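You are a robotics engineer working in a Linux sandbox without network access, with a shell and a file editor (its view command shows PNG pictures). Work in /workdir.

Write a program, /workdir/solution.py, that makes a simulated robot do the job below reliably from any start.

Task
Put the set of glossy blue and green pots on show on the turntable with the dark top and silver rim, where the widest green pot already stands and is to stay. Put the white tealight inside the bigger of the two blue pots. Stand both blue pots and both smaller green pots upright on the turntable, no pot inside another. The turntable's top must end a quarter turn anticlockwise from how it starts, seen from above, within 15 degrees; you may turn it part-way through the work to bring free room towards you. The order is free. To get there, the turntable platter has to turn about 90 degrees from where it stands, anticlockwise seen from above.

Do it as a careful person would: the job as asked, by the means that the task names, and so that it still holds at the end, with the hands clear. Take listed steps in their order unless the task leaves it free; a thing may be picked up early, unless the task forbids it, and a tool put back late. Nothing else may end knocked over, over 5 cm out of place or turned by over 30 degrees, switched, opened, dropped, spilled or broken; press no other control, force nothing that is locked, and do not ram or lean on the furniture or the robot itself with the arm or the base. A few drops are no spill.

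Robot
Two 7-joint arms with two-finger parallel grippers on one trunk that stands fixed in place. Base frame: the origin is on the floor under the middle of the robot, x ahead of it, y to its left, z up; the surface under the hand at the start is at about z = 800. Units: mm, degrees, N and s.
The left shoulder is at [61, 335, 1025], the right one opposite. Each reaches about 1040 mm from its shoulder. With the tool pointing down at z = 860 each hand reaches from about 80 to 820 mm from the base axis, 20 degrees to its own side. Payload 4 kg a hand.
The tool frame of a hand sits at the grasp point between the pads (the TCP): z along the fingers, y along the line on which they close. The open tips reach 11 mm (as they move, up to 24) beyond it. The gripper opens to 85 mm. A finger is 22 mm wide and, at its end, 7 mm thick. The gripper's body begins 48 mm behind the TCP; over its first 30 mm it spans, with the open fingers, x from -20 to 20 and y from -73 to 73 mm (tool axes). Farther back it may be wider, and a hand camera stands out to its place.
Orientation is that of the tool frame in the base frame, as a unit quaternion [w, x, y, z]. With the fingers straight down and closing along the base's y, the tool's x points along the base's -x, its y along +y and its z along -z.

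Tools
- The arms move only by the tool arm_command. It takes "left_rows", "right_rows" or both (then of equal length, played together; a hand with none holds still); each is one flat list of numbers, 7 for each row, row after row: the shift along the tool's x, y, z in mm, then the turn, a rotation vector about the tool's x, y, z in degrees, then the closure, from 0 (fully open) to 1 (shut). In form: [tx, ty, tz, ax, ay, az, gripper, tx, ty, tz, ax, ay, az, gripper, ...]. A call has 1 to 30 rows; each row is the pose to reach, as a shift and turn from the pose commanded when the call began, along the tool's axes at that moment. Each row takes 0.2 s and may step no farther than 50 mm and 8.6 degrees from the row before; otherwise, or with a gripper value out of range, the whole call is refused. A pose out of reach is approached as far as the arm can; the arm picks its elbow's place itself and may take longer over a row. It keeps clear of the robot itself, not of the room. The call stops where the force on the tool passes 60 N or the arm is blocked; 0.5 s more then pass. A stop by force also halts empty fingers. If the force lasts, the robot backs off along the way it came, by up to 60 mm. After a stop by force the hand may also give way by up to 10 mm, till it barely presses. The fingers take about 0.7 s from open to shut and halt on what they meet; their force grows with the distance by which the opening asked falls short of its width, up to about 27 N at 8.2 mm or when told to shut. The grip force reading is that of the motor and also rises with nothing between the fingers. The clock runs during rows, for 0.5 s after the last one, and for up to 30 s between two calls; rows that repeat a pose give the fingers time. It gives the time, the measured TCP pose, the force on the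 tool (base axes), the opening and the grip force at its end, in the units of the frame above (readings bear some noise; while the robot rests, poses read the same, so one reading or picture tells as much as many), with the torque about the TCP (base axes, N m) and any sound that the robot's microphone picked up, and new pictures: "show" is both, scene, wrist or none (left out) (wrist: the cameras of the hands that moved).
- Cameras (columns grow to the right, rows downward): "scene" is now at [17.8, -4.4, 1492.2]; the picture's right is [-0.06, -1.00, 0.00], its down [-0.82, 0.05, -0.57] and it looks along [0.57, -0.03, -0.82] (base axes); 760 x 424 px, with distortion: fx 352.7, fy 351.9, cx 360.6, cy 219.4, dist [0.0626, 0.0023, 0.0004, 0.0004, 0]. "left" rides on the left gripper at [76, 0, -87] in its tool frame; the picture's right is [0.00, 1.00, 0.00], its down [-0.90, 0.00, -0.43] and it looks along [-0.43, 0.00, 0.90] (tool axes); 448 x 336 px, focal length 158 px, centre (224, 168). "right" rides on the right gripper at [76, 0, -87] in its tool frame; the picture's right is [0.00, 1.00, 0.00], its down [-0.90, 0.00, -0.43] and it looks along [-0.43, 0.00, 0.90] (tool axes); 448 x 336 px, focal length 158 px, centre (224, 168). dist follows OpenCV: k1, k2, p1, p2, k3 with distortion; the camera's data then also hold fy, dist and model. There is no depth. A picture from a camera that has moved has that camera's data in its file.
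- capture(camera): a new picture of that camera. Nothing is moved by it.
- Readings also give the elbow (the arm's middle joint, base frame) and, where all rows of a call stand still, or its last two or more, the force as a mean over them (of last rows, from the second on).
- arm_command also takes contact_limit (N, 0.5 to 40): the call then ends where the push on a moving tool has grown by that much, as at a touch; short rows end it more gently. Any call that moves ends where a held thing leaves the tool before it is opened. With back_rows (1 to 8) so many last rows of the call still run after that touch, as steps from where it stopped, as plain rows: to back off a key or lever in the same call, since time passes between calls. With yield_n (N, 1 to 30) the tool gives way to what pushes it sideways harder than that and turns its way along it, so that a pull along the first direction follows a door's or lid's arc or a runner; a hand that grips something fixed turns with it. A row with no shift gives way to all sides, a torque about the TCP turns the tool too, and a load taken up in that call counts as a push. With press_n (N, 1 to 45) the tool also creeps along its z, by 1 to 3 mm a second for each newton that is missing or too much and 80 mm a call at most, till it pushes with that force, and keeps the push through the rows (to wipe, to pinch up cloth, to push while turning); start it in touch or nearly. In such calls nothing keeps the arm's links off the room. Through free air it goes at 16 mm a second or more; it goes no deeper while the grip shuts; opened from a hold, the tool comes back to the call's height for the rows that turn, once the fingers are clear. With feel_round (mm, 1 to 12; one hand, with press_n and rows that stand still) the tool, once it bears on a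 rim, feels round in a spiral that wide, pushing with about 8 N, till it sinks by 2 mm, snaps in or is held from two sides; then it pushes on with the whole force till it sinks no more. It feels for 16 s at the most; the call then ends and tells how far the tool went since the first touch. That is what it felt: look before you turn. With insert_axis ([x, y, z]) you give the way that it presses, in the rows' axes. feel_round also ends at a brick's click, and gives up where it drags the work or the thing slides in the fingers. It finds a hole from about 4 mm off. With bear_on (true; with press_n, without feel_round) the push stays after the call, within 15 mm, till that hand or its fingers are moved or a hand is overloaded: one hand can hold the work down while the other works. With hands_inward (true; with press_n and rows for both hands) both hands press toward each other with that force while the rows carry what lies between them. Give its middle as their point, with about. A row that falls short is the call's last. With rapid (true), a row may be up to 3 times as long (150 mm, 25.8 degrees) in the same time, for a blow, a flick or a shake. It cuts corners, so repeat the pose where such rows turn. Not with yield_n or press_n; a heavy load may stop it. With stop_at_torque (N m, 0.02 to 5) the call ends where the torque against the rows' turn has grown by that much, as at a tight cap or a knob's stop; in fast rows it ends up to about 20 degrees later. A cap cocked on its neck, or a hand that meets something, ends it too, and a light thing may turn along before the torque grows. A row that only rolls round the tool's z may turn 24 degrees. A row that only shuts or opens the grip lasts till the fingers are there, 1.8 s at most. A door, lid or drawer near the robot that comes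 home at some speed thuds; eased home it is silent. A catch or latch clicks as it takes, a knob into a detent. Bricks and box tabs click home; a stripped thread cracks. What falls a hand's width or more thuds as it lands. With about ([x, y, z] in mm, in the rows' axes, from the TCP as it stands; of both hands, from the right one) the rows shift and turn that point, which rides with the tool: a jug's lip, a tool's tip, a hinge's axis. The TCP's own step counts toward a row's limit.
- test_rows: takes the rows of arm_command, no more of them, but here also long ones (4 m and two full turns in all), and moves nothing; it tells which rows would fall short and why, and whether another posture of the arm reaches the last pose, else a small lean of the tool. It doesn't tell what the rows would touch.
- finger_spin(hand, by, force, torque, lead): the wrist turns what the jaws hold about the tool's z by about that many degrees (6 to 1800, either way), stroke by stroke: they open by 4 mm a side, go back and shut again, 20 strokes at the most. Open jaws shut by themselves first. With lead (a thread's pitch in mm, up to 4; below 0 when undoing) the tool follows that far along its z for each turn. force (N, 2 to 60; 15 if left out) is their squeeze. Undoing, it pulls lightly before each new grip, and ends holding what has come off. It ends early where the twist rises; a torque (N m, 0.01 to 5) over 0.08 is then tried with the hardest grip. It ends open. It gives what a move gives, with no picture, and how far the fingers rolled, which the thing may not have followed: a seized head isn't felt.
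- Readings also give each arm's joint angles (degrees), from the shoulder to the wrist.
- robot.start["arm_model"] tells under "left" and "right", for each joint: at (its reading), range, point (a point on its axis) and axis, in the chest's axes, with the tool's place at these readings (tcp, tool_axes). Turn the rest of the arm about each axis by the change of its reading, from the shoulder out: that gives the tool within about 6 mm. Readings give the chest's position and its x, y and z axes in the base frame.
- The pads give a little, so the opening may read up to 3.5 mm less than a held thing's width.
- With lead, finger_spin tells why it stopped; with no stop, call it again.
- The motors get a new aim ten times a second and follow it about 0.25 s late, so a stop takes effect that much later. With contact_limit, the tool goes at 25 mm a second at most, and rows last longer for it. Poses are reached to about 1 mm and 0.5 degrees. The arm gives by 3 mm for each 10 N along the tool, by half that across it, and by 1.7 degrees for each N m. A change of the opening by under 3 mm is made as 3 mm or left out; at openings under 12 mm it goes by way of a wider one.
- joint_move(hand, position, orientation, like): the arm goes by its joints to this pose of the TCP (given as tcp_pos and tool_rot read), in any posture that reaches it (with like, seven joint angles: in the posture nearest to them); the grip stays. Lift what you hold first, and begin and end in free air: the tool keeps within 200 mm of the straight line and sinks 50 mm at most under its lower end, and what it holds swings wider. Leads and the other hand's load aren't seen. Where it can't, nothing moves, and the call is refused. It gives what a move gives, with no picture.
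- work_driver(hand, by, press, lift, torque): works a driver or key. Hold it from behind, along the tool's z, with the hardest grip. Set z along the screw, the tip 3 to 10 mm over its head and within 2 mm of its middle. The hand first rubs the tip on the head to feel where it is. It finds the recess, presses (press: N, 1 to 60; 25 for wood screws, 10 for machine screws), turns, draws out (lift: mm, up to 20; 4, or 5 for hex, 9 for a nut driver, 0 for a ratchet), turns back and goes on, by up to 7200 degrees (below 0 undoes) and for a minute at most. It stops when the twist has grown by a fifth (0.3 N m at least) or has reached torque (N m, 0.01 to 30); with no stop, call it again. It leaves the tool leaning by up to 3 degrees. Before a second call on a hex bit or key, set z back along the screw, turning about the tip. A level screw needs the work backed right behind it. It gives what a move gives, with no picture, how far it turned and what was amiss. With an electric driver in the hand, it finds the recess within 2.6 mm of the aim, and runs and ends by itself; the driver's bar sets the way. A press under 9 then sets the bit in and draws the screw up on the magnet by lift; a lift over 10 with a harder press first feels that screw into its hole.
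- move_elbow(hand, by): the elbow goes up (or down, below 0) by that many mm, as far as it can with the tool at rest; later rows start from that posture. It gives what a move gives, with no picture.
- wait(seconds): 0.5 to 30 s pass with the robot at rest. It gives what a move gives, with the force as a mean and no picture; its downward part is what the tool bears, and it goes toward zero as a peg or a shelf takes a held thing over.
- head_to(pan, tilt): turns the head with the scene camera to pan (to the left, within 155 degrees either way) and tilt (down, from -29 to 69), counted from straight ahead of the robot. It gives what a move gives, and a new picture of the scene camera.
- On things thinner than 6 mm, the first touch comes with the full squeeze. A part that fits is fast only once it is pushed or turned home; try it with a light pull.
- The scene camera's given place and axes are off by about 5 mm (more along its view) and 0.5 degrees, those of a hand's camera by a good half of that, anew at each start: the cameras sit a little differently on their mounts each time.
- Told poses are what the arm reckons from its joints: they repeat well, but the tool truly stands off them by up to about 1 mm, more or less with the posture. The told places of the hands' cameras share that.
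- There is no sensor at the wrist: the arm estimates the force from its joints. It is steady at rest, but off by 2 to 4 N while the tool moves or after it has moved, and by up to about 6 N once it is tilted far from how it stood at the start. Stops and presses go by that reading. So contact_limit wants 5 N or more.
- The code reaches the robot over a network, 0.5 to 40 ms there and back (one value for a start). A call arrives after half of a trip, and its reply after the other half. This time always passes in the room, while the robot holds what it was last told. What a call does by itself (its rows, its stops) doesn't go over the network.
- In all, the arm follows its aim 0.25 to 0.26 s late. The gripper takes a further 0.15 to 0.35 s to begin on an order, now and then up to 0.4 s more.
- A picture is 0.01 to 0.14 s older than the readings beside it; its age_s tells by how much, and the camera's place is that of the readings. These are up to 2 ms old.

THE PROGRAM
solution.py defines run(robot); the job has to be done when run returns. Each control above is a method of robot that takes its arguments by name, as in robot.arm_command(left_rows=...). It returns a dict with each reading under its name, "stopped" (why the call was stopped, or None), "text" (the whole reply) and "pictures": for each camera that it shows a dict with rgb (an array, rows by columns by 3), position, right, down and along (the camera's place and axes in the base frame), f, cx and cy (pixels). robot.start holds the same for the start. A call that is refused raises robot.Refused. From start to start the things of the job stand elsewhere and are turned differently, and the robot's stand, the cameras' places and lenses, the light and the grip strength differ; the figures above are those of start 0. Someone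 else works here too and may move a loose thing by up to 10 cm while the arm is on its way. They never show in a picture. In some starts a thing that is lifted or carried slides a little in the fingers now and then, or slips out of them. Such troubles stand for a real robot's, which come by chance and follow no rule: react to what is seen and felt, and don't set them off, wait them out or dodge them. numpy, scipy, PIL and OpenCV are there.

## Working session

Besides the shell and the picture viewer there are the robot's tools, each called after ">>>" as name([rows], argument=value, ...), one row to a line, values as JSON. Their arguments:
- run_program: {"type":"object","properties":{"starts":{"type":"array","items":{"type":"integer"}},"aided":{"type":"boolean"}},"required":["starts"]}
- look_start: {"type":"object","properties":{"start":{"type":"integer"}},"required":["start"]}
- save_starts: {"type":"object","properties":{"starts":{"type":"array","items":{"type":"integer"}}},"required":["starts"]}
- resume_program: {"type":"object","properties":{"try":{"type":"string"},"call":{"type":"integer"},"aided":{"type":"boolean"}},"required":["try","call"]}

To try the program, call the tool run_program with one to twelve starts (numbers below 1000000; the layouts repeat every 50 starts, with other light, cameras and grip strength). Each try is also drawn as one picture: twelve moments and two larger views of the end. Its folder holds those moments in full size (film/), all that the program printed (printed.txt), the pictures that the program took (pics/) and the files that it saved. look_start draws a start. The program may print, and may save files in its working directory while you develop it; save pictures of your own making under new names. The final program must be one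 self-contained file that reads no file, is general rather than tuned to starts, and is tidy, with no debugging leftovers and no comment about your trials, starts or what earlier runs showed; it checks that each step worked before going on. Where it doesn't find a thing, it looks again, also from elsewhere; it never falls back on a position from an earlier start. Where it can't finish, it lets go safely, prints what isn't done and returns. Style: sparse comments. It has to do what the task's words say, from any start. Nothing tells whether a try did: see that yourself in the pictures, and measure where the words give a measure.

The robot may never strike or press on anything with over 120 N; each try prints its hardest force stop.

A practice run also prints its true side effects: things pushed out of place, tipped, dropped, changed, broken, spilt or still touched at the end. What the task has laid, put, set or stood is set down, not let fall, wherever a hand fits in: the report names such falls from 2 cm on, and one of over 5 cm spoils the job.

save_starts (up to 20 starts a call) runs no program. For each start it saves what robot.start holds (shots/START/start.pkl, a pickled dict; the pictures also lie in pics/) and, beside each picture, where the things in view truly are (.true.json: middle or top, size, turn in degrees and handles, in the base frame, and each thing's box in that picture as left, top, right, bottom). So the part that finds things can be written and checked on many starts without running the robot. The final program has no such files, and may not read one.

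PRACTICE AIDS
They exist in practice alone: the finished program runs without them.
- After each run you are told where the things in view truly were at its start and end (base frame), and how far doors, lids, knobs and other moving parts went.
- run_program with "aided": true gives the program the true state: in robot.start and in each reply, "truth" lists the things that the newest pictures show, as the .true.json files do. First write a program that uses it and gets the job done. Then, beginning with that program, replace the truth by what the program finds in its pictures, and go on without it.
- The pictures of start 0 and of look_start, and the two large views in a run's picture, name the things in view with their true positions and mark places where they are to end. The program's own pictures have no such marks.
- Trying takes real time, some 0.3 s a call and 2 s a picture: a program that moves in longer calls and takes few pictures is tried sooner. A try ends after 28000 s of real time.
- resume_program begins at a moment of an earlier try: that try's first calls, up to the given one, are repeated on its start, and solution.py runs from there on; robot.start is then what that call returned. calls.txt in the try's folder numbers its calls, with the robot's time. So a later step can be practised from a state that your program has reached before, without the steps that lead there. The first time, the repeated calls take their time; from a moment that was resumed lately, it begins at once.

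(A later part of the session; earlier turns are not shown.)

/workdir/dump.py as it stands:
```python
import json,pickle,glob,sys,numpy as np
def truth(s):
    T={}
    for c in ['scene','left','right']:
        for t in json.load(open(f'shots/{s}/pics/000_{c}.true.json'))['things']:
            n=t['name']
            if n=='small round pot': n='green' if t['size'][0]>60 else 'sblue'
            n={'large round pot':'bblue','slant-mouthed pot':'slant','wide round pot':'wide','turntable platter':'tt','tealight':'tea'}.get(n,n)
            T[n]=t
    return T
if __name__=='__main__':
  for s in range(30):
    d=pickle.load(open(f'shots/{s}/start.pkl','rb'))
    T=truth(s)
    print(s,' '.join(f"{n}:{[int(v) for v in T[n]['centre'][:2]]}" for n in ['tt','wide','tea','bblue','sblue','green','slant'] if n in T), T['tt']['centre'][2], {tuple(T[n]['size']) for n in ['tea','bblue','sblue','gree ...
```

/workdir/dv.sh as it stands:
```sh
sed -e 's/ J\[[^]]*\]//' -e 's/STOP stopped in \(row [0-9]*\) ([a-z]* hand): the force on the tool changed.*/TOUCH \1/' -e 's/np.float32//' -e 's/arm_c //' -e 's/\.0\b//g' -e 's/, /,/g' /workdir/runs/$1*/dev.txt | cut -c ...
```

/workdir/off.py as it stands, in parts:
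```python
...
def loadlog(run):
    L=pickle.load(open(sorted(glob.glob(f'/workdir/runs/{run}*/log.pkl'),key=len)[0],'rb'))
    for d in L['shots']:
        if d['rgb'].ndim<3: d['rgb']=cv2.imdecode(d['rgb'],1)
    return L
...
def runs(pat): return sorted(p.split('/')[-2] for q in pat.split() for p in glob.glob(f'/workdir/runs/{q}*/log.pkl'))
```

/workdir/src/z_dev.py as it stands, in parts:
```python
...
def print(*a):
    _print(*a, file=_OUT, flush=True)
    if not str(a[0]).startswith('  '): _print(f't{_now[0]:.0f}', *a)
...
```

>>> run_program(starts=[18,19,20,21,22,23], aided=true)

```text
start 18: the program ran to its end; ended at 295 s after 162 calls; force stops 0; side effects: tealight broken; picture: runs/018_start18/film.png
truly, at the start (base frame, mm): tealight middle [251.0, -427.0, 808.0], turned -133.0 degrees; large round pot middle [269.0, -235.0, 827.0], turned 76.0 degrees; top of the turntable top [830.0, 50.0, 925.0], turned -90.0 degrees; small round pot middle [292.0, 162.0, 821.0], turned 24.0 degrees; small round pot middle [234.0, 12.0, 821.0], turned 6.0 degrees; turntable platter middle [830.0, 50.0, 919.0], turned to -0.0 degrees (shut 0.0, open 90.0); slant-mouthed pot middle [268.0, -64.0, 818.0], turned -5.0 degrees; rolling pin middle [485.0, -290.0, 828.0], turned -90.0 degrees; wooden rib middle [530.0, 102.0, 803.0], turned -20.0 degrees; cut-out clay disc middle [580.0, -280.0, 809.0], turned -90.0 degrees; scrap dish middle [600.0, -280.0, 818.0], turned -90.0 degrees; cut-out clay disc middle [600.0, -260.0, 809.0], turned -90.0 degrees; drill direction selector middle [568.0, 454.0, 932.0], slid to 4.0 (shut -4.0, open 4.0); cut-out clay disc middle [600.0, -300.0, 809.0], turned -90.0 degrees; drill clutch ring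 middle [613.0, 458.0, 958.0], turned to 320.4 degrees (shut 0.0, open 320.0); cut-out clay disc middle [620.0, -280.0, 809.0], turned -90.0 degrees
truly, at the end (base frame, mm): tealight middle [916.0, 58.0, 938.0], turned -70.0 degrees; large round pot middle [916.0, 58.0, 952.0], turned 106.0 degrees; top of the turntable top [831.0, 53.0, 925.0], turned 0.0 degrees; small round pot middle [869.0, -30.0, 946.0], turned 11.0 degrees; small round pot middle [784.0, -27.0, 946.0], turned -91.0 degrees; turntable platter middle [831.0, 53.0, 919.0], turned to 92.5 degrees (shut 0.0, open 90.0); slant-mouthed pot middle [743.0, 47.0, 943.0], turned -134.0 degrees; water spray bottle trigger middle [429.0, -901.0, 980.0], turned to -0.0 degrees (shut 0.0, open 20.0); drill direction selector middle [568.0, 454.0, 932.0], slid to 4.0 (shut -4.0, open 4.0); liner brush middle [333.0, -710.0, 805.0], turned -89.0 degrees; mop brush middle [300.0, -710.0, 805.0], turned -92.0 degrees; round brush middle [366.0, -710.0, 805.0], turned -86.0 degrees; stirring stick middle [250.0, -710.0, 802.0], turned -92.0 degrees; drill clutch ring middle [613.0, 458.0, 958.0], turned to 320.4 degrees (shut 0.0, open 320.0); bisque test tile middle [470.0, -570.0, 804.0], turned -90.0 degrees; bisque test tile middle [470.0, -670.0, 804.0], turned -90.0 degrees
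truly, parts that move: turntable platter turns from 0 (shut) to 90 (open) degrees: -0 at the start, -0 to 92.8 on the way, 92.5 at the end; drill direction selector slides from -4 (shut) to 4 (open) mm: 4 at the start, 4 to 4 on the way, 4 at the end; drill clutch ring turns from 0 (shut) to 320 (open) degrees: 320.4 at the start, 320.4 to 320.4 on the way, 320.4 at the end; wheel speed dial turns from 0 (shut) to 240 (open) degrees: 0 at the start, 0 to 0 on the way, 0 at the end; water spray bottle trigger turns from 0 (shut) to 20 (open) degrees: -0 at the start, -0 to -0 on the way, -0 at the end; drill chuck with its bit turns from 0 (shut) to 90 (open) degrees: 0 at the start, 0 to 0 on the way, 0 at the end; drill trigger slides from 0 (shut) to 8 (open) mm: -0 at the start, -0 to -0 on the way, -0 at the end
t24 Looking again: the tealight has been moved.
t37 Looking again: the tealight has been moved.
t295 Done; the platter has turned 91 degrees.

start 19: the program ran to its end; ended at 284 s after 161 calls; force stops 0; side effects: none; picture: runs/018_start19/film.png
truly, at the start (base frame, mm): tealight middle [310.0, -275.0, 808.0], turned 117.0 degrees; large round pot middle [481.0, 40.0, 827.0], turned 99.0 degrees; top of the turntable top [880.0, 0.0, 925.0], turned -90.0 degrees; small round pot middle [338.0, 280.0, 821.0], turned -168.0 degrees; small round pot middle [366.0, 89.0, 821.0], turned 142.0 degrees; turntable platter middle [880.0, 0.0, 919.0], turned to -0.0 degrees (shut 0.0, open 90.0); slant-mouthed pot middle [281.0, -126.0, 818.0], turned -115.0 degrees; cordless drill middle [608.0, 399.0, 893.0], turned 10.0 degrees; drill trigger middle [637.0, 404.0, 915.0], slid to -0.0 (shut 0.0, open 8.0); drill clutch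 ring middle [663.0, 408.0, 958.0], turned to 320.4 degrees (shut 0.0, open 320.0); wooden rib middle [637.0, 222.0, 803.0], turned -20.0 degrees; drill chuck with its bit middle [700.0, 415.0, 958.0], turned to 0.0 degrees (shut 0.0, open 90.0); rolling pin middle [535.0, -340.0, 828.0], turned -90.0 degrees
truly, at the end (base frame, mm): tealight middle [970.0, 4.0, 938.0], turned 162.0 degrees; large round pot middle [969.0, 5.0, 952.0], turned 125.0 degrees; top of the turntable top [880.0, 0.0, 925.0], turned -2.0 degrees; small round pot middle [920.0, -77.0, 946.0], turned -146.0 degrees; small round pot middle [836.0, -76.0, 946.0], turned 60.0 degrees; turntable platter middle [880.0, 0.0, 919.0], turned to 87.7 degrees (shut 0.0, open 90.0); slant-mouthed pot middle [793.0, -2.0, 943.0], turned 131.0 degrees; water bowl middle [370.0, 680.0, 831.0], turned -90.0 degrees; wheel speed dial middle [520.0, 622.0, 854.0], turned to 0.0 degrees (shut 0.0, open 240.0); stirring stick middle [300.0, -760.0, 802.0], turned -92.0 degrees; liner brush middle [383.0, -760.0, 805.0], turned -89.0 degrees; mop brush middle [350.0, -760.0, 805.0], turned -92.0 degrees; round brush middle [416.0, -760.0, 805.0], turned -86.0 degrees; wheel direction switch middle [521.0, 788.0, 850.0], slid to -0.0 (shut 0.0, open 12.0); bisque test tile middle [520.0, -620.0, 804.0], turned -90.0 degrees; water spray bottle trigger middle [479.0, -951.0, 980.0], turned to -0.0 degrees (shut 0.0, open 20.0)
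truly, parts that move: turntable platter turns from 0 (shut) to 90 (open) degrees: -0 at the start, -0.2 to 88.3 on the way, 87.7 at the end; drill trigger slides from 0 (shut) to 8 (open) mm: -0 at the start, -0 to -0 on the way, -0 at the end; drill clutch ring turns from 0 (shut) to 320 (open) degrees: 320.4 at the start, 320.4 to 320.4 on the way, 320.4 at the end; drill chuck with its bit turns from 0 (shut) to 90 (open) degrees: 0 at the start, 0 to 0 on the way, 0 at the end; wheel speed dial turns from 0 (shut) to 240 (open) degrees: 0 at the start, 0 to 0 on the way, 0 at the end; wheel direction switch slides from 0 (shut) to 12 (open) mm: -0 at the start, -0 to -0 on the way, -0 at the end; wheel power switch slides from 0 (shut) to 12 (open) mm: -0 at the start, -0 to -0 on the way, -0 at the end; water spray bottle trigger turns from 0 (shut) to 20 (open) degrees: -0 at the start, -0 to -0 on the way, -0 at the end
t224 Looking again: the small green pot has been moved.
t232 Looking again: the small green pot has been moved.
t284 Done; the platter has turned 88 degrees.

start 20: the program ran to its end; ended at 267 s after 146 calls; force stops 0; side effects: tealight broken; picture: runs/018_start20/film.png
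truly, at the start (base frame, mm): tealight middle [275.0, -161.0, 808.0], turned -48.0 degrees; large round pot middle [312.0, -254.0, 827.0], turned -80.0 degrees; top of the turntable top [880.0, 50.0, 925.0], turned -90.0 degrees; small round pot middle [290.0, -70.0, 821.0], turned 117.0 degrees; small round pot middle [369.0, 181.0, 821.0], turned -41.0 degrees; turntable platter middle [880.0, 50.0, 919.0], turned to -0.0 degrees (shut 0.0, open 90.0); slant-mouthed pot middle [487.0, -83.0, 818.0], turned 159.0 degrees; wooden rib middle [580.0, 185.0, 803.0], turned -20.0 degrees; rolling pin middle [535.0, -290.0, 828.0], turned -90.0 degrees; cordless drill middle [608.0, 449.0, 893.0], turned 10.0 degrees; drill trigger middle [637.0, 454.0, 915.0], slid to -0.0 (shut 0.0, open 8.0); drill clutch ring middle [663.0, 458.0, 958.0], turned to 320.4 degrees (shut 0.0, open 320.0); cut-out clay disc middle [630.0, -280.0, 809.0], turned -90.0 degrees; scrap dish middle [650.0, -280.0, 818.0], turned -90.0 degrees; cut-out clay disc middle [650.0, -300.0, 809.0], turned -90.0 degrees; drill chuck with its bit middle [700.0, 465.0, 958.0], turned to 0.0 degrees (shut 0.0, open 90.0)
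truly, at the end (base frame, mm): large round pot middle [965.0, 55.0, 952.0], turned -51.0 degrees; top of the turntable top [880.0, 50.0, 925.0], turned -1.0 degrees; small round pot middle [920.0, -28.0, 946.0], turned -40.0 degrees; small round pot middle [834.0, -24.0, 946.0], turned -87.0 degrees; turntable platter middle [880.0, 50.0, 919.0], turned to 88.5 degrees (shut 0.0, open 90.0); slant-mouthed pot middle [793.0, 49.0, 943.0], turned -158.0 degrees; water bowl middle [370.0, 730.0, 831.0], turned -90.0 degrees; wheel speed dial middle [520.0, 672.0, 854.0], turned to 0.0 degrees (shut 0.0, open 240.0); water spray bottle trigger middle [479.0, -901.0, 980.0], turned to -0.0 degrees (shut 0.0, open 20.0); stirring stick middle [300.0, -710.0, 802.0], turned -92.0 degrees; mop brush middle [350.0, -710.0, 805.0], turned -92.0 degrees; liner brush middle [383.0, -710.0, 805.0], turned -89.0 degrees; round brush middle [416.0, -710.0, 805.0], turned -86.0 degrees; bisque test tile middle [520.0, -570.0, 804.0], turned -90.0 degrees; bisque test tile middle [520.0, -670.0, 804.0], turned -90.0 degrees; drill clutch ring middle [663.0, 458.0, 958.0], turned to 320.4 degrees (shut 0.0, open 320.0)
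truly, parts that move: turntable platter turns from 0 (shut) to 90 (open) degrees: -0 at the start, -0.1 to 88.5 on the way, 88.5 at the end; drill trigger slides from 0 (shut) to 8 (open) mm: -0 at the start, -0 to -0 on the way, -0 at the end; drill clutch ring turns from 0 (shut) to 320 (open) degrees: 320.4 at the start, 320.4 to 320.4 on the way, 320.4 at the end; drill chuck with its bit turns from 0 (shut) to 90 (open) degrees: 0 at the start, 0 to 0 on the way, 0 at the end; wheel speed dial turns from 0 (shut) to 240 (open) degrees: 0 at the start, 0 to 0 on the way, 0 at the end; water spray bottle trigger turns from 0 (shut) to 20 (open) degrees: -0 at the start, -0 to -0 on the way, -0 at the end; drill direction selector slides from -4 (shut) to 4 (open) mm: 4 at the start, 4 to 4 on the way, 4 at the end
t267 Done; the platter has turned 90 degrees.

start 21: the program ran to its end; ended at 408 s after 224 calls; force stops 0; side effects: none; picture: runs/018_start21/film.png
truly, at the start (base frame, mm): tealight middle [401.0, -219.0, 808.0], turned 123.0 degrees; large round pot middle [260.0, -174.0, 827.0], turned 56.0 degrees; top of the turntable top [830.0, 0.0, 925.0], turned -90.0 degrees; small round pot middle [266.0, 129.0, 821.0], turned -19.0 degrees; small round pot middle [432.0, 366.0, 821.0], turned 20.0 degrees; turntable platter middle [830.0, 0.0, 919.0], turned to -0.0 degrees (shut 0.0, open 90.0); slant-mouthed pot middle [451.0, 107.0, 818.0], turned 3.0 degrees; rolling pin middle [485.0, -340.0, 828.0], turned -90.0 degrees; cut-out clay disc middle [580.0, -330.0, 809.0], turned -90.0 degrees; cut-out clay disc middle [600.0, -310.0, 809.0], turned -90.0 degrees; scrap dish middle [600.0, -330.0, 818.0], turned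 -90.0 degrees; wooden rib middle [420.0, 223.0, 803.0], turned -20.0 degrees; cut-out clay disc middle [600.0, -350.0, 809.0], turned -90.0 degrees; cut-out clay disc middle [620.0, -330.0, 809.0], turned -90.0 degrees; cordless drill middle [558.0, 399.0, 893.0], turned 10.0 degrees
truly, at the end (base frame, mm): tealight middle [915.0, 8.0, 938.0], turned 39.0 degrees; large round pot middle [915.0, 8.0, 952.0], turned 51.0 degrees; top of the turntable top [830.0, 0.0, 925.0], turned -1.0 degrees; small round pot middle [870.0, -75.0, 946.0], turned -22.0 degrees; small round pot middle [787.0, -76.0, 946.0], turned -119.0 degrees; turntable platter middle [830.0, 0.0, 919.0], turned to 89.5 degrees (shut 0.0, open 90.0); slant-mouthed pot middle [744.0, -6.0, 943.0], turned -77.0 degrees; wheel speed dial middle [470.0, 622.0, 854.0], turned to 0.0 degrees (shut 0.0, open 240.0); water bowl middle [320.0, 680.0, 831.0], turned -90.0 degrees; bisque test tile middle [470.0, -620.0, 804.0], turned -90.0 degrees; liner brush middle [333.0, -760.0, 805.0], turned -89.0 degrees; water spray bottle trigger middle [429.0, -951.0, 980.0], turned to -0.0 degrees (shut 0.0, open 20.0); mop brush middle [300.0, -760.0, 805.0], turned -92.0 degrees; round brush middle [366.0, -760.0, 805.0], turned -86.0 degrees; stirring stick middle [250.0, -760.0, 802.0], turned -92.0 degrees; bisque test tile middle [470.0, -720.0, 804.0], turned -90.0 degrees
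truly, parts that move: turntable platter turns from 0 (shut) to 90 (open) degrees: -0 at the start, -0 to 90 on the way, 89.5 at the end; wheel speed dial turns from 0 (shut) to 240 (open) degrees: 0 at the start, 0 to 0 on the way, 0 at the end; wheel direction switch slides from 0 (shut) to 12 (open) mm: -0 at the start, -0 to -0 on the way, -0 at the end; water spray bottle trigger turns from 0 (shut) to 20 (open) degrees: -0 at the start, -0 to -0 on the way, -0 at the end; drill direction selector slides from -4 (shut) to 4 (open) mm: 4 at the start, 4 to 4 on the way, 4 at the end; drill clutch ring turns from 0 (shut) to 320 (open) degrees: 320.4 at the start, 320.4 to 320.4 on the way, 320.4 at the end; drill chuck with its bit turns from 0 (shut) to 90 (open) degrees: 0 at the start, 0 to 0 on the way, 0 at the end; drill trigger slides from 0 (shut) to 8 (open) mm: -0 at the start, -0 to -0 on the way, -0 at the end
t71 Looking again: stopped in row 3 (right hand): the held thing left the tool; the commanded pose is now the measured one.
t237 Looking again: stopped in row 3 (right hand): the held thing left the tool; the commanded pose is now the measured one.
t408 Done; the platter has turned 92 degrees.

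start 22: the program ran to its end; ended at 305 s after 173 calls; force stops 0; side effects: none; picture: runs/018_start22/film.png
truly, at the start (base frame, mm): tealight middle [406.0, -473.0, 808.0], turned -15.0 degrees; large round pot middle [325.0, 30.0, 827.0], turned -28.0 degrees; top of the turntable top [830.0, -50.0, 925.0], turned -90.0 degrees; small round pot middle [445.0, 52.0, 821.0], turned -101.0 degrees; small round pot middle [299.0, 232.0, 821.0], turned 149.0 degrees; turntable platter middle [830.0, -50.0, 919.0], turned to -0.0 degrees (shut 0.0, open 90.0); slant-mouthed pot middle [238.0, -226.0, 818.0], turned -154.0 degrees; drill clutch ring middle [613.0, 358.0, 958.0], turned to 320.4 degrees (shut 0.0, open 320.0); drill trigger middle [587.0, 354.0, 915.0], slid to -0.0 (shut 0.0, open 8.0); cordless drill middle [558.0, 349.0, 893.0], turned 10.0 degrees; drill chuck with its bit middle [650.0, 365.0, 958.0], turned to 0.0 degrees (shut 0.0, open 90.0); wooden rib middle [530.0, 234.0, 803.0], turned -20.0 degrees; rolling pin middle [485.0, -390.0, 828.0], turned -90.0 degrees
truly, at the end (base frame, mm): large round pot middle [922.0, -42.0, 952.0], turned -36.0 degrees; top of the turntable top [830.0, -50.0, 925.0], turned 0.0 degrees; small round pot middle [875.0, -124.0, 946.0], turned -41.0 degrees; small round pot middle [790.0, -130.0, 946.0], turned 111.0 degrees; turntable platter middle [830.0, -50.0, 919.0], turned to 90.4 degrees (shut 0.0, open 90.0); slant-mouthed pot middle [744.0, -58.0, 943.0], turned 77.0 degrees; water bowl middle [320.0, 630.0, 831.0], turned -90.0 degrees; wheel speed dial middle [470.0, 572.0, 854.0], turned to 0.0 degrees (shut 0.0, open 240.0); bisque test tile middle [470.0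, -670.0, 804.0], turned -90.0 degrees; plain leather-hard cup middle [700.0, 660.0, 997.0], turned -90.0 degrees; liner brush middle [333.0, -810.0, 805.0], turned -89.0 degrees; bisque test tile middle [470.0, -770.0, 804.0], turned -90.0 degrees; stirring stick middle [250.0, -810.0, 802.0], turned -92.0 degrees; mop brush middle [300.0, -810.0, 805.0], turned -92.0 degrees; round brush middle [366.0, -810.0, 805.0], turned -86.0 degrees; wheel head middle [700.0, 660.0, 946.0], turned to -0.0 degrees (shut 0.0, open 90.0)
truly, parts that move: turntable platter turns from 0 (shut) to 90 (open) degrees: -0 at the start, -0.5 to 90.8 on the way, 90.4 at the end; drill clutch ring turns from 0 (shut) to 320 (open) degrees: 320.4 at the start, 320.4 to 320.4 on the way, 320.4 at the end; drill trigger slides from 0 (shut) to 8 (open) mm: -0 at the start, -0 to -0 on the way, -0 at the end; drill chuck with its bit turns from 0 (shut) to 90 (open) degrees: 0 at the start, 0 to 0 on the way, 0 at the end; wheel speed dial turns from 0 (shut) to 240 (open) degrees: 0 at the start, 0 to 0 on the way, 0 at the end; wheel head turns from 0 (shut) to 90 (open) degrees: -0 at the start, -0 to -0 on the way, -0 at the end; wheel direction switch slides from 0 (shut) to 12 (open) mm: -0 at the start, -0 to -0 on the way, -0 at the end; wheel power switch slides from 0 (shut) to 12 (open) mm: -0 at the start, -0 to -0 on the way, -0 at the end
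t110 Looking again: stopped in row 1 (right hand): the held thing left the tool; the commanded pose is now the measured one.
t305 Done; the platter has turned 93 degrees.

start 23: the program ran to its end; ended at 312 s after 172 calls; force stops 0; side effects: none; picture: runs/018_start23/film.png
truly, at the start (base frame, mm): tealight middle [356.0, -209.0, 808.0], turned -52.0 degrees; large round pot middle [245.0, -339.0, 827.0], turned 20.0 degrees; top of the turntable top [830.0, 0.0, 925.0], turned -90.0 degrees; small round pot middle [360.0, 160.0, 821.0], turned 169.0 degrees; small round pot middle [314.0, 407.0, 821.0], turned 175.0 degrees; turntable platter middle [830.0, 0.0, 919.0], turned to -0.0 degrees (shut 0.0, open 90.0); slant-mouthed pot middle [406.0, 1.0, 818.0], turned 92.0 degrees; rolling pin middle [485.0, -340.0, 828.0], turned -90.0 degrees; drill clutch ring middle [613.0, 408.0, 958.0], turned to 320.4 degrees (shut 0.0, open 320.0); cordless drill middle [558.0, 399.0, 893.0], turned 10.0 degrees; wooden rib middle [572.0, 222.0, 803.0], turned -20.0 degrees; drill chuck with its bit middle [650.0, 415.0, 958.0], turned to 0.0 degrees (shut 0.0, open 90.0); cut-out clay disc middle [580.0, -330.0, 809.0], turned -90.0 degrees; cut-out clay disc middle [600.0, -310.0, 809.0], turned -90.0 degrees; scrap dish middle [600.0, -330.0, 818.0], turned -90.0 degrees; cut-out clay disc middle [600.0, -350.0, 809.0], turned -90.0 degrees
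truly, at the end (base frame, mm): tealight middle [919.0, 6.0, 938.0], turned -69.0 degrees; large round pot middle [920.0, 8.0, 952.0], turned 54.0 degrees; top of the turntable top [830.0, 0.0, 925.0], turned -1.0 degrees; small round pot middle [873.0, -77.0, 946.0], turned -143.0 degrees; small round pot middle [788.0, -79.0, 946.0], turned 131.0 degrees; turntable platter middle [830.0, 0.0, 919.0], turned to 88.6 degrees (shut 0.0, open 90.0); slant-mouthed pot middle [744.0, -6.0, 943.0], turned 18.0 degrees; wheel speed dial middle [470.0, 622.0, 854.0], turned to 0.0 degrees (shut 0.0, open 240.0); water bowl middle [320.0, 680.0, 831.0], turned -90.0 degrees; wheel direction switch middle [471.0, 788.0, 850.0], slid to -0.0 (shut 0.0, open 12.0); bisque test tile middle [470.0, -620.0, 804.0], turned -90.0 degrees; liner brush middle [333.0, -760.0, 805.0], turned -89.0 degrees; water spray bottle trigger middle [429.0, -951.0, 980.0], turned to -0.0 degrees (shut 0.0, open 20.0); mop brush middle [300.0, -760.0, 805.0], turned -92.0 degrees; round brush middle [366.0, -760.0, 805.0], turned -86.0 degrees; stirring stick middle [250.0, -760.0, 802.0], turned -92.0 degrees
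truly, parts that move: turntable platter turns from 0 (shut) to 90 (open) degrees: -0 at the start, -1.5 to 89.3 on the way, 88.6 at the end; drill clutch ring turns from 0 (shut) to 320 (open) degrees: 320.4 at the start, 320.4 to 320.4 on the way, 320.4 at the end; drill chuck with its bit turns from 0 (shut) to 90 (open) degrees: 0 at the start, 0 to 0 on the way, 0 at the end; wheel speed dial turns from 0 (shut) to 240 (open) degrees: 0 at the start, 0 to 0 on the way, 0 at the end; wheel direction switch slides from 0 (shut) to 12 (open) mm: -0 at the start, -0 to -0 on the way, -0 at the end; drill direction selector slides from -4 (shut) to 4 (open) mm: 4 at the start, 4 to 4 on the way, 4 at the end; water spray bottle trigger turns from 0 (shut) to 20 (open) degrees: -0 at the start, -0 to -0 on the way, -0 at the end; wheel power switch slides from 0 (shut) to 12 (open) mm: -0 at the start, -0 to -0 on the way, -0 at the end
t312 Done; the platter has turned 91 degrees.
```

```bash
cd /workdir; ls runs/018_start20; for r in 018_start20 018_start18; do echo == $r; ./dv.sh $r 150 | awk '/route.*tealight/{n=0;buf=""} {if(n<32){buf=buf"\n"$0;n++}} END{print buf}' | grep -v shot; done
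```

```text
calls.txt
dev.txt
film
film.png
log.pkl
pics
printed.txt
solution.py
== 018_start20

   route left ['tealight','big blue pot'] room [42.3] [[277,-162,831,-79,0,0],[317,-257,910,-81,0,0]]
  #10 l t24 p[277.1,-161.5,910] w85.2 el1357 F[-1.2,-1,0.5]  
   locate tealight ([275,-162,800],0.65,None,'err',[0,-1],-48,'up',False)
   locate tealight ([275,-162,800],0.65,None,'err',[0,-1],-48,'up',False)
  #12 l t24 p[275.2,-161.6,887] w85.2 el1351 F[-1.5,-1.1,-0.1]  
   locate tealight ([274,-162,800],0.66,None,'err',[-1,-1],-48,'up',False)
  #14 l t28 p[274.5,-161.8,830.6] w85.2 el1331 F[-0.3,-1,1.4]  
   locate tealight ([276,-163,800],0.69,None,'err',[1,-2],-48,'up',False)
  #16 l t30 p[274.8,-162.1,831] w34 el1331 F[-0.9,-0.6,3.2]  
  #17 l t31 p[273.3,-162.4,910.1] w33.5 el1357 F[-0.8,-0.3,-1]  
  #18 l t32 p[307.9,-192.3,908.4] w33.5 el1332 F[-1.4,-1.1,0.3]  
   locate big blue pot ([311.5,-254.1,800],0.93,-82,'err',[-0.5,-0.1],-80,'up',0.12)
  #21 l t34 p[315.4,-258.6,911.1] w33.5 el1283 F[-0.9,-0.7,0]  
  #22 l t34 p[315.9,-258.2,898.1] w33.5 el1279 F[-1,-1.3,0.4]  
   locate big blue pot ([311,-253.2,800],0.95,-80,'err',[-1,0.8],-80,'up',-1)
  #24 l t35 p[316,-258.3,897.8] w33.5 el1278 F[-0.2,-0.9,-0.2]  
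  #25 l t39 p[315.1,-258,865.7] w33.5 el1271 F[-0.3,-0.8,1.7]  
  #26 l t40 p[315.2,-258,865.7] w37.2 el1271 F[-0.1,-0.9,1.7]  
  #27 l t42 p[315.2,-258,865.7] w24.4 el1271 F[0,-0.5,2]  
  #28 l t43 p[315.9,-258.3,910.2] w24.4 el1282 F[-1.3,-0.2,-0.8]  
  #29 l t45 p[315.9,-258.5,910.2] w84.8 el1282 F[-1.2,-0.3,-0.6]  
  #30 l t46 p[273.7,-207.6,911] w84.8 el1335 F[-0.1,-0.7,0.3]  
  #32 l t47 p[262.9,-173.8,1085] w84.8 el1377 F[-1.4,-0.4,0]  
   locate big blue pot ([311.4,-253.5,800],0.92,-82,'err',[-0.6,0.5],-80,'up',0.07)
   plans left 120 35.4 0.8s
   plans right 116 37.4 0.5s
== 018_start18

   route right ['tealight','big blue pot'] room [59.3] [[310,-360,831,72,0,0],[268,-242,910,63,0,0]]
  #27 r t44 p[310.1,-360,910.1] w85 el1442 F[0.4,-1.7,1.5]  
   locate tealight ([309.5,-359,800],0.65,None,'err',[-0.5,0],-134,'up',False)
   locate tealight ([309.5,-359,800],0.65,None,'err',[-0.5,0],-134,'up',False)
  #29 r t45 p[309.5,-359.1,885.7] w85 el1437 F[0.9,-2.3,2.2]  
   locate tealight ([309.5,-360,800],0.69,None,'err',[-0.5,-1],-134,'up',False)
  #31 r t48 p[309,-359.9,831.3] w85 el1419 F[-1.7,-0.9,0.4]  
   locate tealight ([310.5,-359,800],0.69,None,'err',[0.5,0],-134,'up',False)
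  #33 r t51 p[308.9,-360,831.5] w33.9 el1419 F[-1.7,-0.9,1.6]  
  #34 r t52 p[309.9,-359.9,909.9] w33.6 el1442 F[-0.4,-1.8,0.3]  
  #35 r t53 p[238.2,-300.1,909.6] w33.6 el1442 F[1.3,-0.4,0]  
   locate big blue pot ([270.1,-234.9,800],0.95,74,'err',[1.1,0.1],76,'up',0.13)
  #38 r t55 p[268.6,-228.7,910.7] w33.6 el1442 F[-0.3,-0.8,0.7]  
  #39 r t56 p[267.2,-229.2,898.3] w33.6 el1441 F[-0.1,-0.4,0.2]  
   locate big blue pot ([270.6,-235.2,800],0.97,77,'err',[1.6,-0.2],76,'up',-1)
  #41 r t57 p[269,-229.1,898.1] w33.6 el1440 F[-0.1,-1.3,1]  
  #42 r t61 p[267.3,-229.1,865] w33.6 el1430 F[0.6,-1.6,1.6]  
  #43 r t62 p[268.5,-229.6,865.3] w37.4 el1430 F[0.1,-0.8,0.8]  
  #44 r t63 p[268.5,-229.6,865.3] w24.5 el1430 F[0,-1.2,0.8]  
  #45 r t65 p[268,-229.5,910.3] w24.5 el1443 F[0.1,-0.3,-0.1]  
  #46 r t66 p[267.9,-229.3,910.4] w85 el1443 F[0,0,-0.6]  
  #47 r t67 p[285,-292.5,909.5] w85 el1443 F[1.8,1,0.5]  
  #49 r t69 p[284.4,-291.6,1084.7] w85 el1424 F[-0.2,-2.6,-0.5]  
   locate big blue pot ([270.2,-235.4,800],0.97,75,'err',[1.2,-0.4],75,'up',0.17)
   plans left 120 35.6 0.8s
   plans right 120 39.2 0.6s
```

```bash
cd /workdir; cat > t28.py <<'E'
exec(open('off.py').read())
for r in runs('012 015 016 017 018'):
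    L=loadlog(r); out=[]
    for n,name,kw,rec in L['calls']:
        if name!='arm_command': continue
        h='left' if 'left_rows' in kw else 'right'; w=rec[h+'_gripper_width']; c=kw[h+'_rows'][-1]; p=rec[h+'_tcp_pos']
        if c==1 and 30<w<42 and p[2]<930: out.append(f"{p[2]:.0f}/{w}/{rec[h+'_grasp_force']}")
    print(r,' '.join(out[:9]))
E
python3 t28.py
```

```text
012_start1 832/37.2/26.8 910/37.2/26.9 911/37.2/26.9 910/37.2/26.5 898/37.2/26.7 898/37.2/26.9 866/37.2/26.7 906/40.3/0.0
012_start11 827/37.4/25.7 907/37.4/25.9 910/37.4/25.7 908/37.4/26.2 863/37.4/25.9 827/37.4/25.4 831/37.1/25.4 910/37.1/25.5 910/37.1/25.8
012_start2 831/37.6/20.8 910/37.6/21.0 909/37.6/20.9 910/37.3/20.8 898/37.3/20.7 897/37.3/20.9 867/37.3/20.3
012_start3 831/37.6/28.6 909/37.6/27.9 910/37.6/27.7 910/37.6/27.8 898/37.6/27.7 898/37.6/27.3 866/37.6/27.8
012_start4 832/35.9/40.8 908/35.9/40.6 910/35.9/40.5 909/35.9/40.9 898/35.9/40.0 899/35.9/40.2 865/35.9/40.2
012_start5 831/37.2/44.0 910/37.2/43.4 909/37.2/43.1 911/37.2/43.5 897/37.2/43.5 898/37.2/44.1 866/37.2/43.2 906/31.2/1.3
015_start1 831/37.2/25.9 910/37.2/26.6 910/37.2/26.6 910/37.2/25.8 898/37.2/26.4 898/37.2/26.3 865/37.2/26.1
015_start5 832/37.2/43.6 909/36.7/43.3 910/36.7/43.7 910/36.7/43.8 898/36.7/43.9 898/36.7/44.1 865/36.7/44.1
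015_start6 832/37.3/34.9 910/37.3/34.5 831/37.3/35.0 910/37.3/34.3 910/37.3/34.9 909/37.3/34.9 899/37.3/34.2 897/37.3/35.0 866/37.3/34.6
015_start7 831/36.8/30.9 910/36.8/30.6 910/36.8/30.7 909/36.8/30.4 899/36.8/31.1 898/36.8/30.7 865/36.8/31.1
016_start10 832/34.3/40.8 910/33.6/40.7 910/33.1/41.2 910/33.1/40.6 898/33.1/40.9 898/33.1/41.2 866/33.1/40.3
016_start8 831/36.7/34.8 909/36.7/34.4 910/36.7/34.2 910/36.7/34.3 898/36.7/34.8 898/36.7/34.4 866/36.7/34.3
016_start9 828/37.2/20.1 907/37.2/19.4 907/37.2/20.4 847/37.2/19.6 828/37.2/18.8 831/37.5/19.8 909/37.5/19.9 910/37.5/20.0 909/37.2/19.1
017_start12 831/37.2/26.7 910/37.2/26.5 910/37.2/26.8 910/37.2/26.3 898/37.2/26.6 898/37.2/26.5 866/37.2/26.8
017_start13 831/37.2/35.1 910/37.2/34.6 909/37.2/34.5 910/37.2/35.0 897/37.2/34.5 899/37.2/35.3 866/37.2/34.4
017_start14 831/37.3/34.1 910/37.3/34.1 909/37.3/33.5 910/37.3/33.3 898/37.3/33.9 898/37.3/34.2 866/37.3/33.6
017_start15 831/37.6/20.4 910/37.6/20.4 910/37.6/20.7 910/37.6/20.7 898/37.6/20.8 897/37.6/20.7 867/37.6/20.7
017_start16 831/37.1/43.0 911/37.1/43.2 910/37.1/42.9 910/37.1/42.3 897/37.1/43.0 899/37.1/43.0 866/37.1/42.5
017_start17 832/37.1/28.5 910/37.1/28.8 909/37.1/28.5 910/37.1/28.1 898/37.1/28.6 898/37.1/28.6 866/37.1/29.0
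018_start18 832/33.9/43.6 910/33.6/43.7 910/33.6/44.1 911/33.6/43.9 898/33.6/43.3 898/33.6/44.0 865/33.6/43.7
018_start19 830/37.2/27.9 910/37.2/27.2 909/37.2/27.4 909/37.2/27.9 897/37.2/27.5 898/37.2/27.5 866/37.2/27.6
018_start20 831/34.0/40.1 910/33.5/38.5 908/33.5/38.0 911/33.5/38.6 898/33.5/38.5 898/33.5/37.9 866/33.5/37.9
018_start21 831/37.2/37.0 910/37.2/37.0 909/37.2/36.5 910/37.2/36.9 897/37.2/36.5 898/37.2/36.6 866/37.2/36.7
018_start22 831/35.9/36.5 910/35.9/36.8 908/35.9/36.3 910/35.9/37.1 897/35.9/36.9 898/35.9/36.0 866/35.9/36.2
018_start23 831/37.2/25.5 910/37.2/26.0 910/37.2/25.8 909/37.2/25.2 899/37.2/25.1 898/37.2/25.5 866/37.2/25.2
```

```bash
cd /workdir; sed -n 13,17p runs/018_start20/calls.txt | cut -c1-150; cat > solution.py <<'E'
def run(robot):
    def g(w):
        r=robot.arm_command(left_rows=[0.0]*6+[1-w/85.2]); return r['left_gripper_width'],r['left_grasp_force']
    for w in (37.5,37,36.5,36,35.5,35):
        g(46); a=g(w); r=robot.wait(seconds=2)
        print(w,a,r['left_gripper_width'],r['left_grasp_force'])
    r=robot.arm_command(left_rows=[0,0,-30,0,0,0,1-35/85.2]); print(r['left_gripper_width'],r['left_grasp_force'])
    r=robot.arm_command(left_rows=[0,0,30,0,0,0,1-35/85.2]); print(r['left_gripper_width'],r['left_grasp_force'])
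    print(g(39.5),g(42.5),g(85)); robot.arm_command(left_rows=[0,0,-45,0,0,0,0]); print('empty',g(35))
E
```

```text
13 24.5 s capture
14 27.5 s arm_command
15 27.5 s capture
16 29.7 s arm_command
17 30.8 s arm_command
```

>>> resume_program(try="018_start20", call=15, aided=true)

```text
start 20: the program ran to its end; ended at 65 s after 25 calls; force stops 0; side effects: none; picture: runs/019_start20/film.png
truly, at the start (base frame, mm): tealight middle [275.0, -161.0, 808.0], turned -48.0 degrees; large round pot middle [312.0, -254.0, 827.0], turned -80.0 degrees; top of the turntable top [880.0, 50.0, 925.0], turned -90.0 degrees; small round pot middle [290.0, -70.0, 821.0], turned 117.0 degrees; small round pot middle [369.0, 181.0, 821.0], turned -41.0 degrees; turntable platter middle [880.0, 50.0, 919.0], turned to -0.0 degrees (shut 0.0, open 90.0); slant-mouthed pot middle [487.0, -83.0, 818.0], turned 159.0 degrees; wooden rib middle [580.0, 185.0, 803.0], turned -20.0 degrees; rolling pin middle [535.0, -290.0, 828.0], turned -90.0 degrees; cordless drill middle [608.0, 449.0, 893.0], turned 10.0 degrees; drill trigger middle [637.0, 454.0, 915.0], slid to -0.0 (shut 0.0, open 8.0); drill clutch ring middle [663.0, 458.0, 958.0], turned to 320.4 degrees (shut 0.0, open 320.0); cut-out clay disc middle [630.0, -280.0, 809.0], turned -90.0 degrees; scrap dish middle [650.0, -280.0, 818.0], turned -90.0 degrees; cut-out clay disc middle [650.0, -300.0, 809.0], turned -90.0 degrees; drill chuck with its bit middle [700.0, 465.0, 958.0], turned to 0.0 degrees (shut 0.0, open 90.0)
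truly, at the end (base frame, mm): tealight middle [273.0, -161.0, 808.0], turned -49.0 degrees; large round pot middle [312.0, -254.0, 827.0], turned -80.0 degrees; top of the turntable top [880.0, 50.0, 925.0], turned -90.0 degrees; small round pot middle [290.0, -70.0, 821.0], turned 117.0 degrees; small round pot middle [369.0, 181.0, 821.0], turned -41.0 degrees; turntable platter middle [880.0, 50.0, 919.0], turned to -0.0 degrees (shut 0.0, open 90.0); slant-mouthed pot middle [487.0, -83.0, 818.0], turned 159.0 degrees; rolling pin middle [535.0, -290.0, 828.0], turned -90.0 degrees; water spray bottle trigger middle [479.0, -901.0, 980.0], turned to -0.0 degrees (shut 0.0, open 20.0); stirring stick middle [300.0, -710.0, 802.0], turned -92.0 degrees; mop brush middle [350.0, -710.0, 805.0], turned -92.0 degrees; liner brush middle [383.0, -710.0, 805.0], turned -89.0 degrees; cut-out clay disc middle [630.0, -280.0, 809.0], turned -90.0 degrees; round brush middle [416.0, -710.0, 805.0], turned -86.0 degrees; cut-out clay disc middle [650.0, -260.0, 809.0], turned -90.0 degrees; scrap dish middle [650.0, -280.0, 818.0], turned -90.0 degrees
truly, parts that move: turntable platter turns from 0 (shut) to 90 (open) degrees: -0 at the start, -0 to -0 on the way, -0 at the end; drill trigger slides from 0 (shut) to 8 (open) mm: -0 at the start, -0 to -0 on the way, -0 at the end; drill clutch ring turns from 0 (shut) to 320 (open) degrees: 320.4 at the start, 320.4 to 320.4 on the way, 320.4 at the end; drill chuck with its bit turns from 0 (shut) to 90 (open) degrees: 0 at the start, 0 to 0 on the way, 0 at the end; wheel speed dial turns from 0 (shut) to 240 (open) degrees: 0 at the start, 0 to 0 on the way, 0 at the end; water spray bottle trigger turns from 0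 (shut) to 20 (open) degrees: -0 at the start, -0 to -0 on the way, -0 at the end
37.5 (37.6, 1.1) 37.6 1.6
37 (37.6, 4.1) 37.6 3.3
36.5 (37.6, 4.0) 37.6 4.0
36 (37.2, 3.3) 37.6 5.6
35.5 (37.2, 9.9) 37.2 9.8
35 (37.2, 9.7) 37.2 9.2
37.2 9.2
37.2 8.9
(39.6, 0.1) (42.8, 0.0) (85.2, 0.0)
empty (34.8, 0.1)
```

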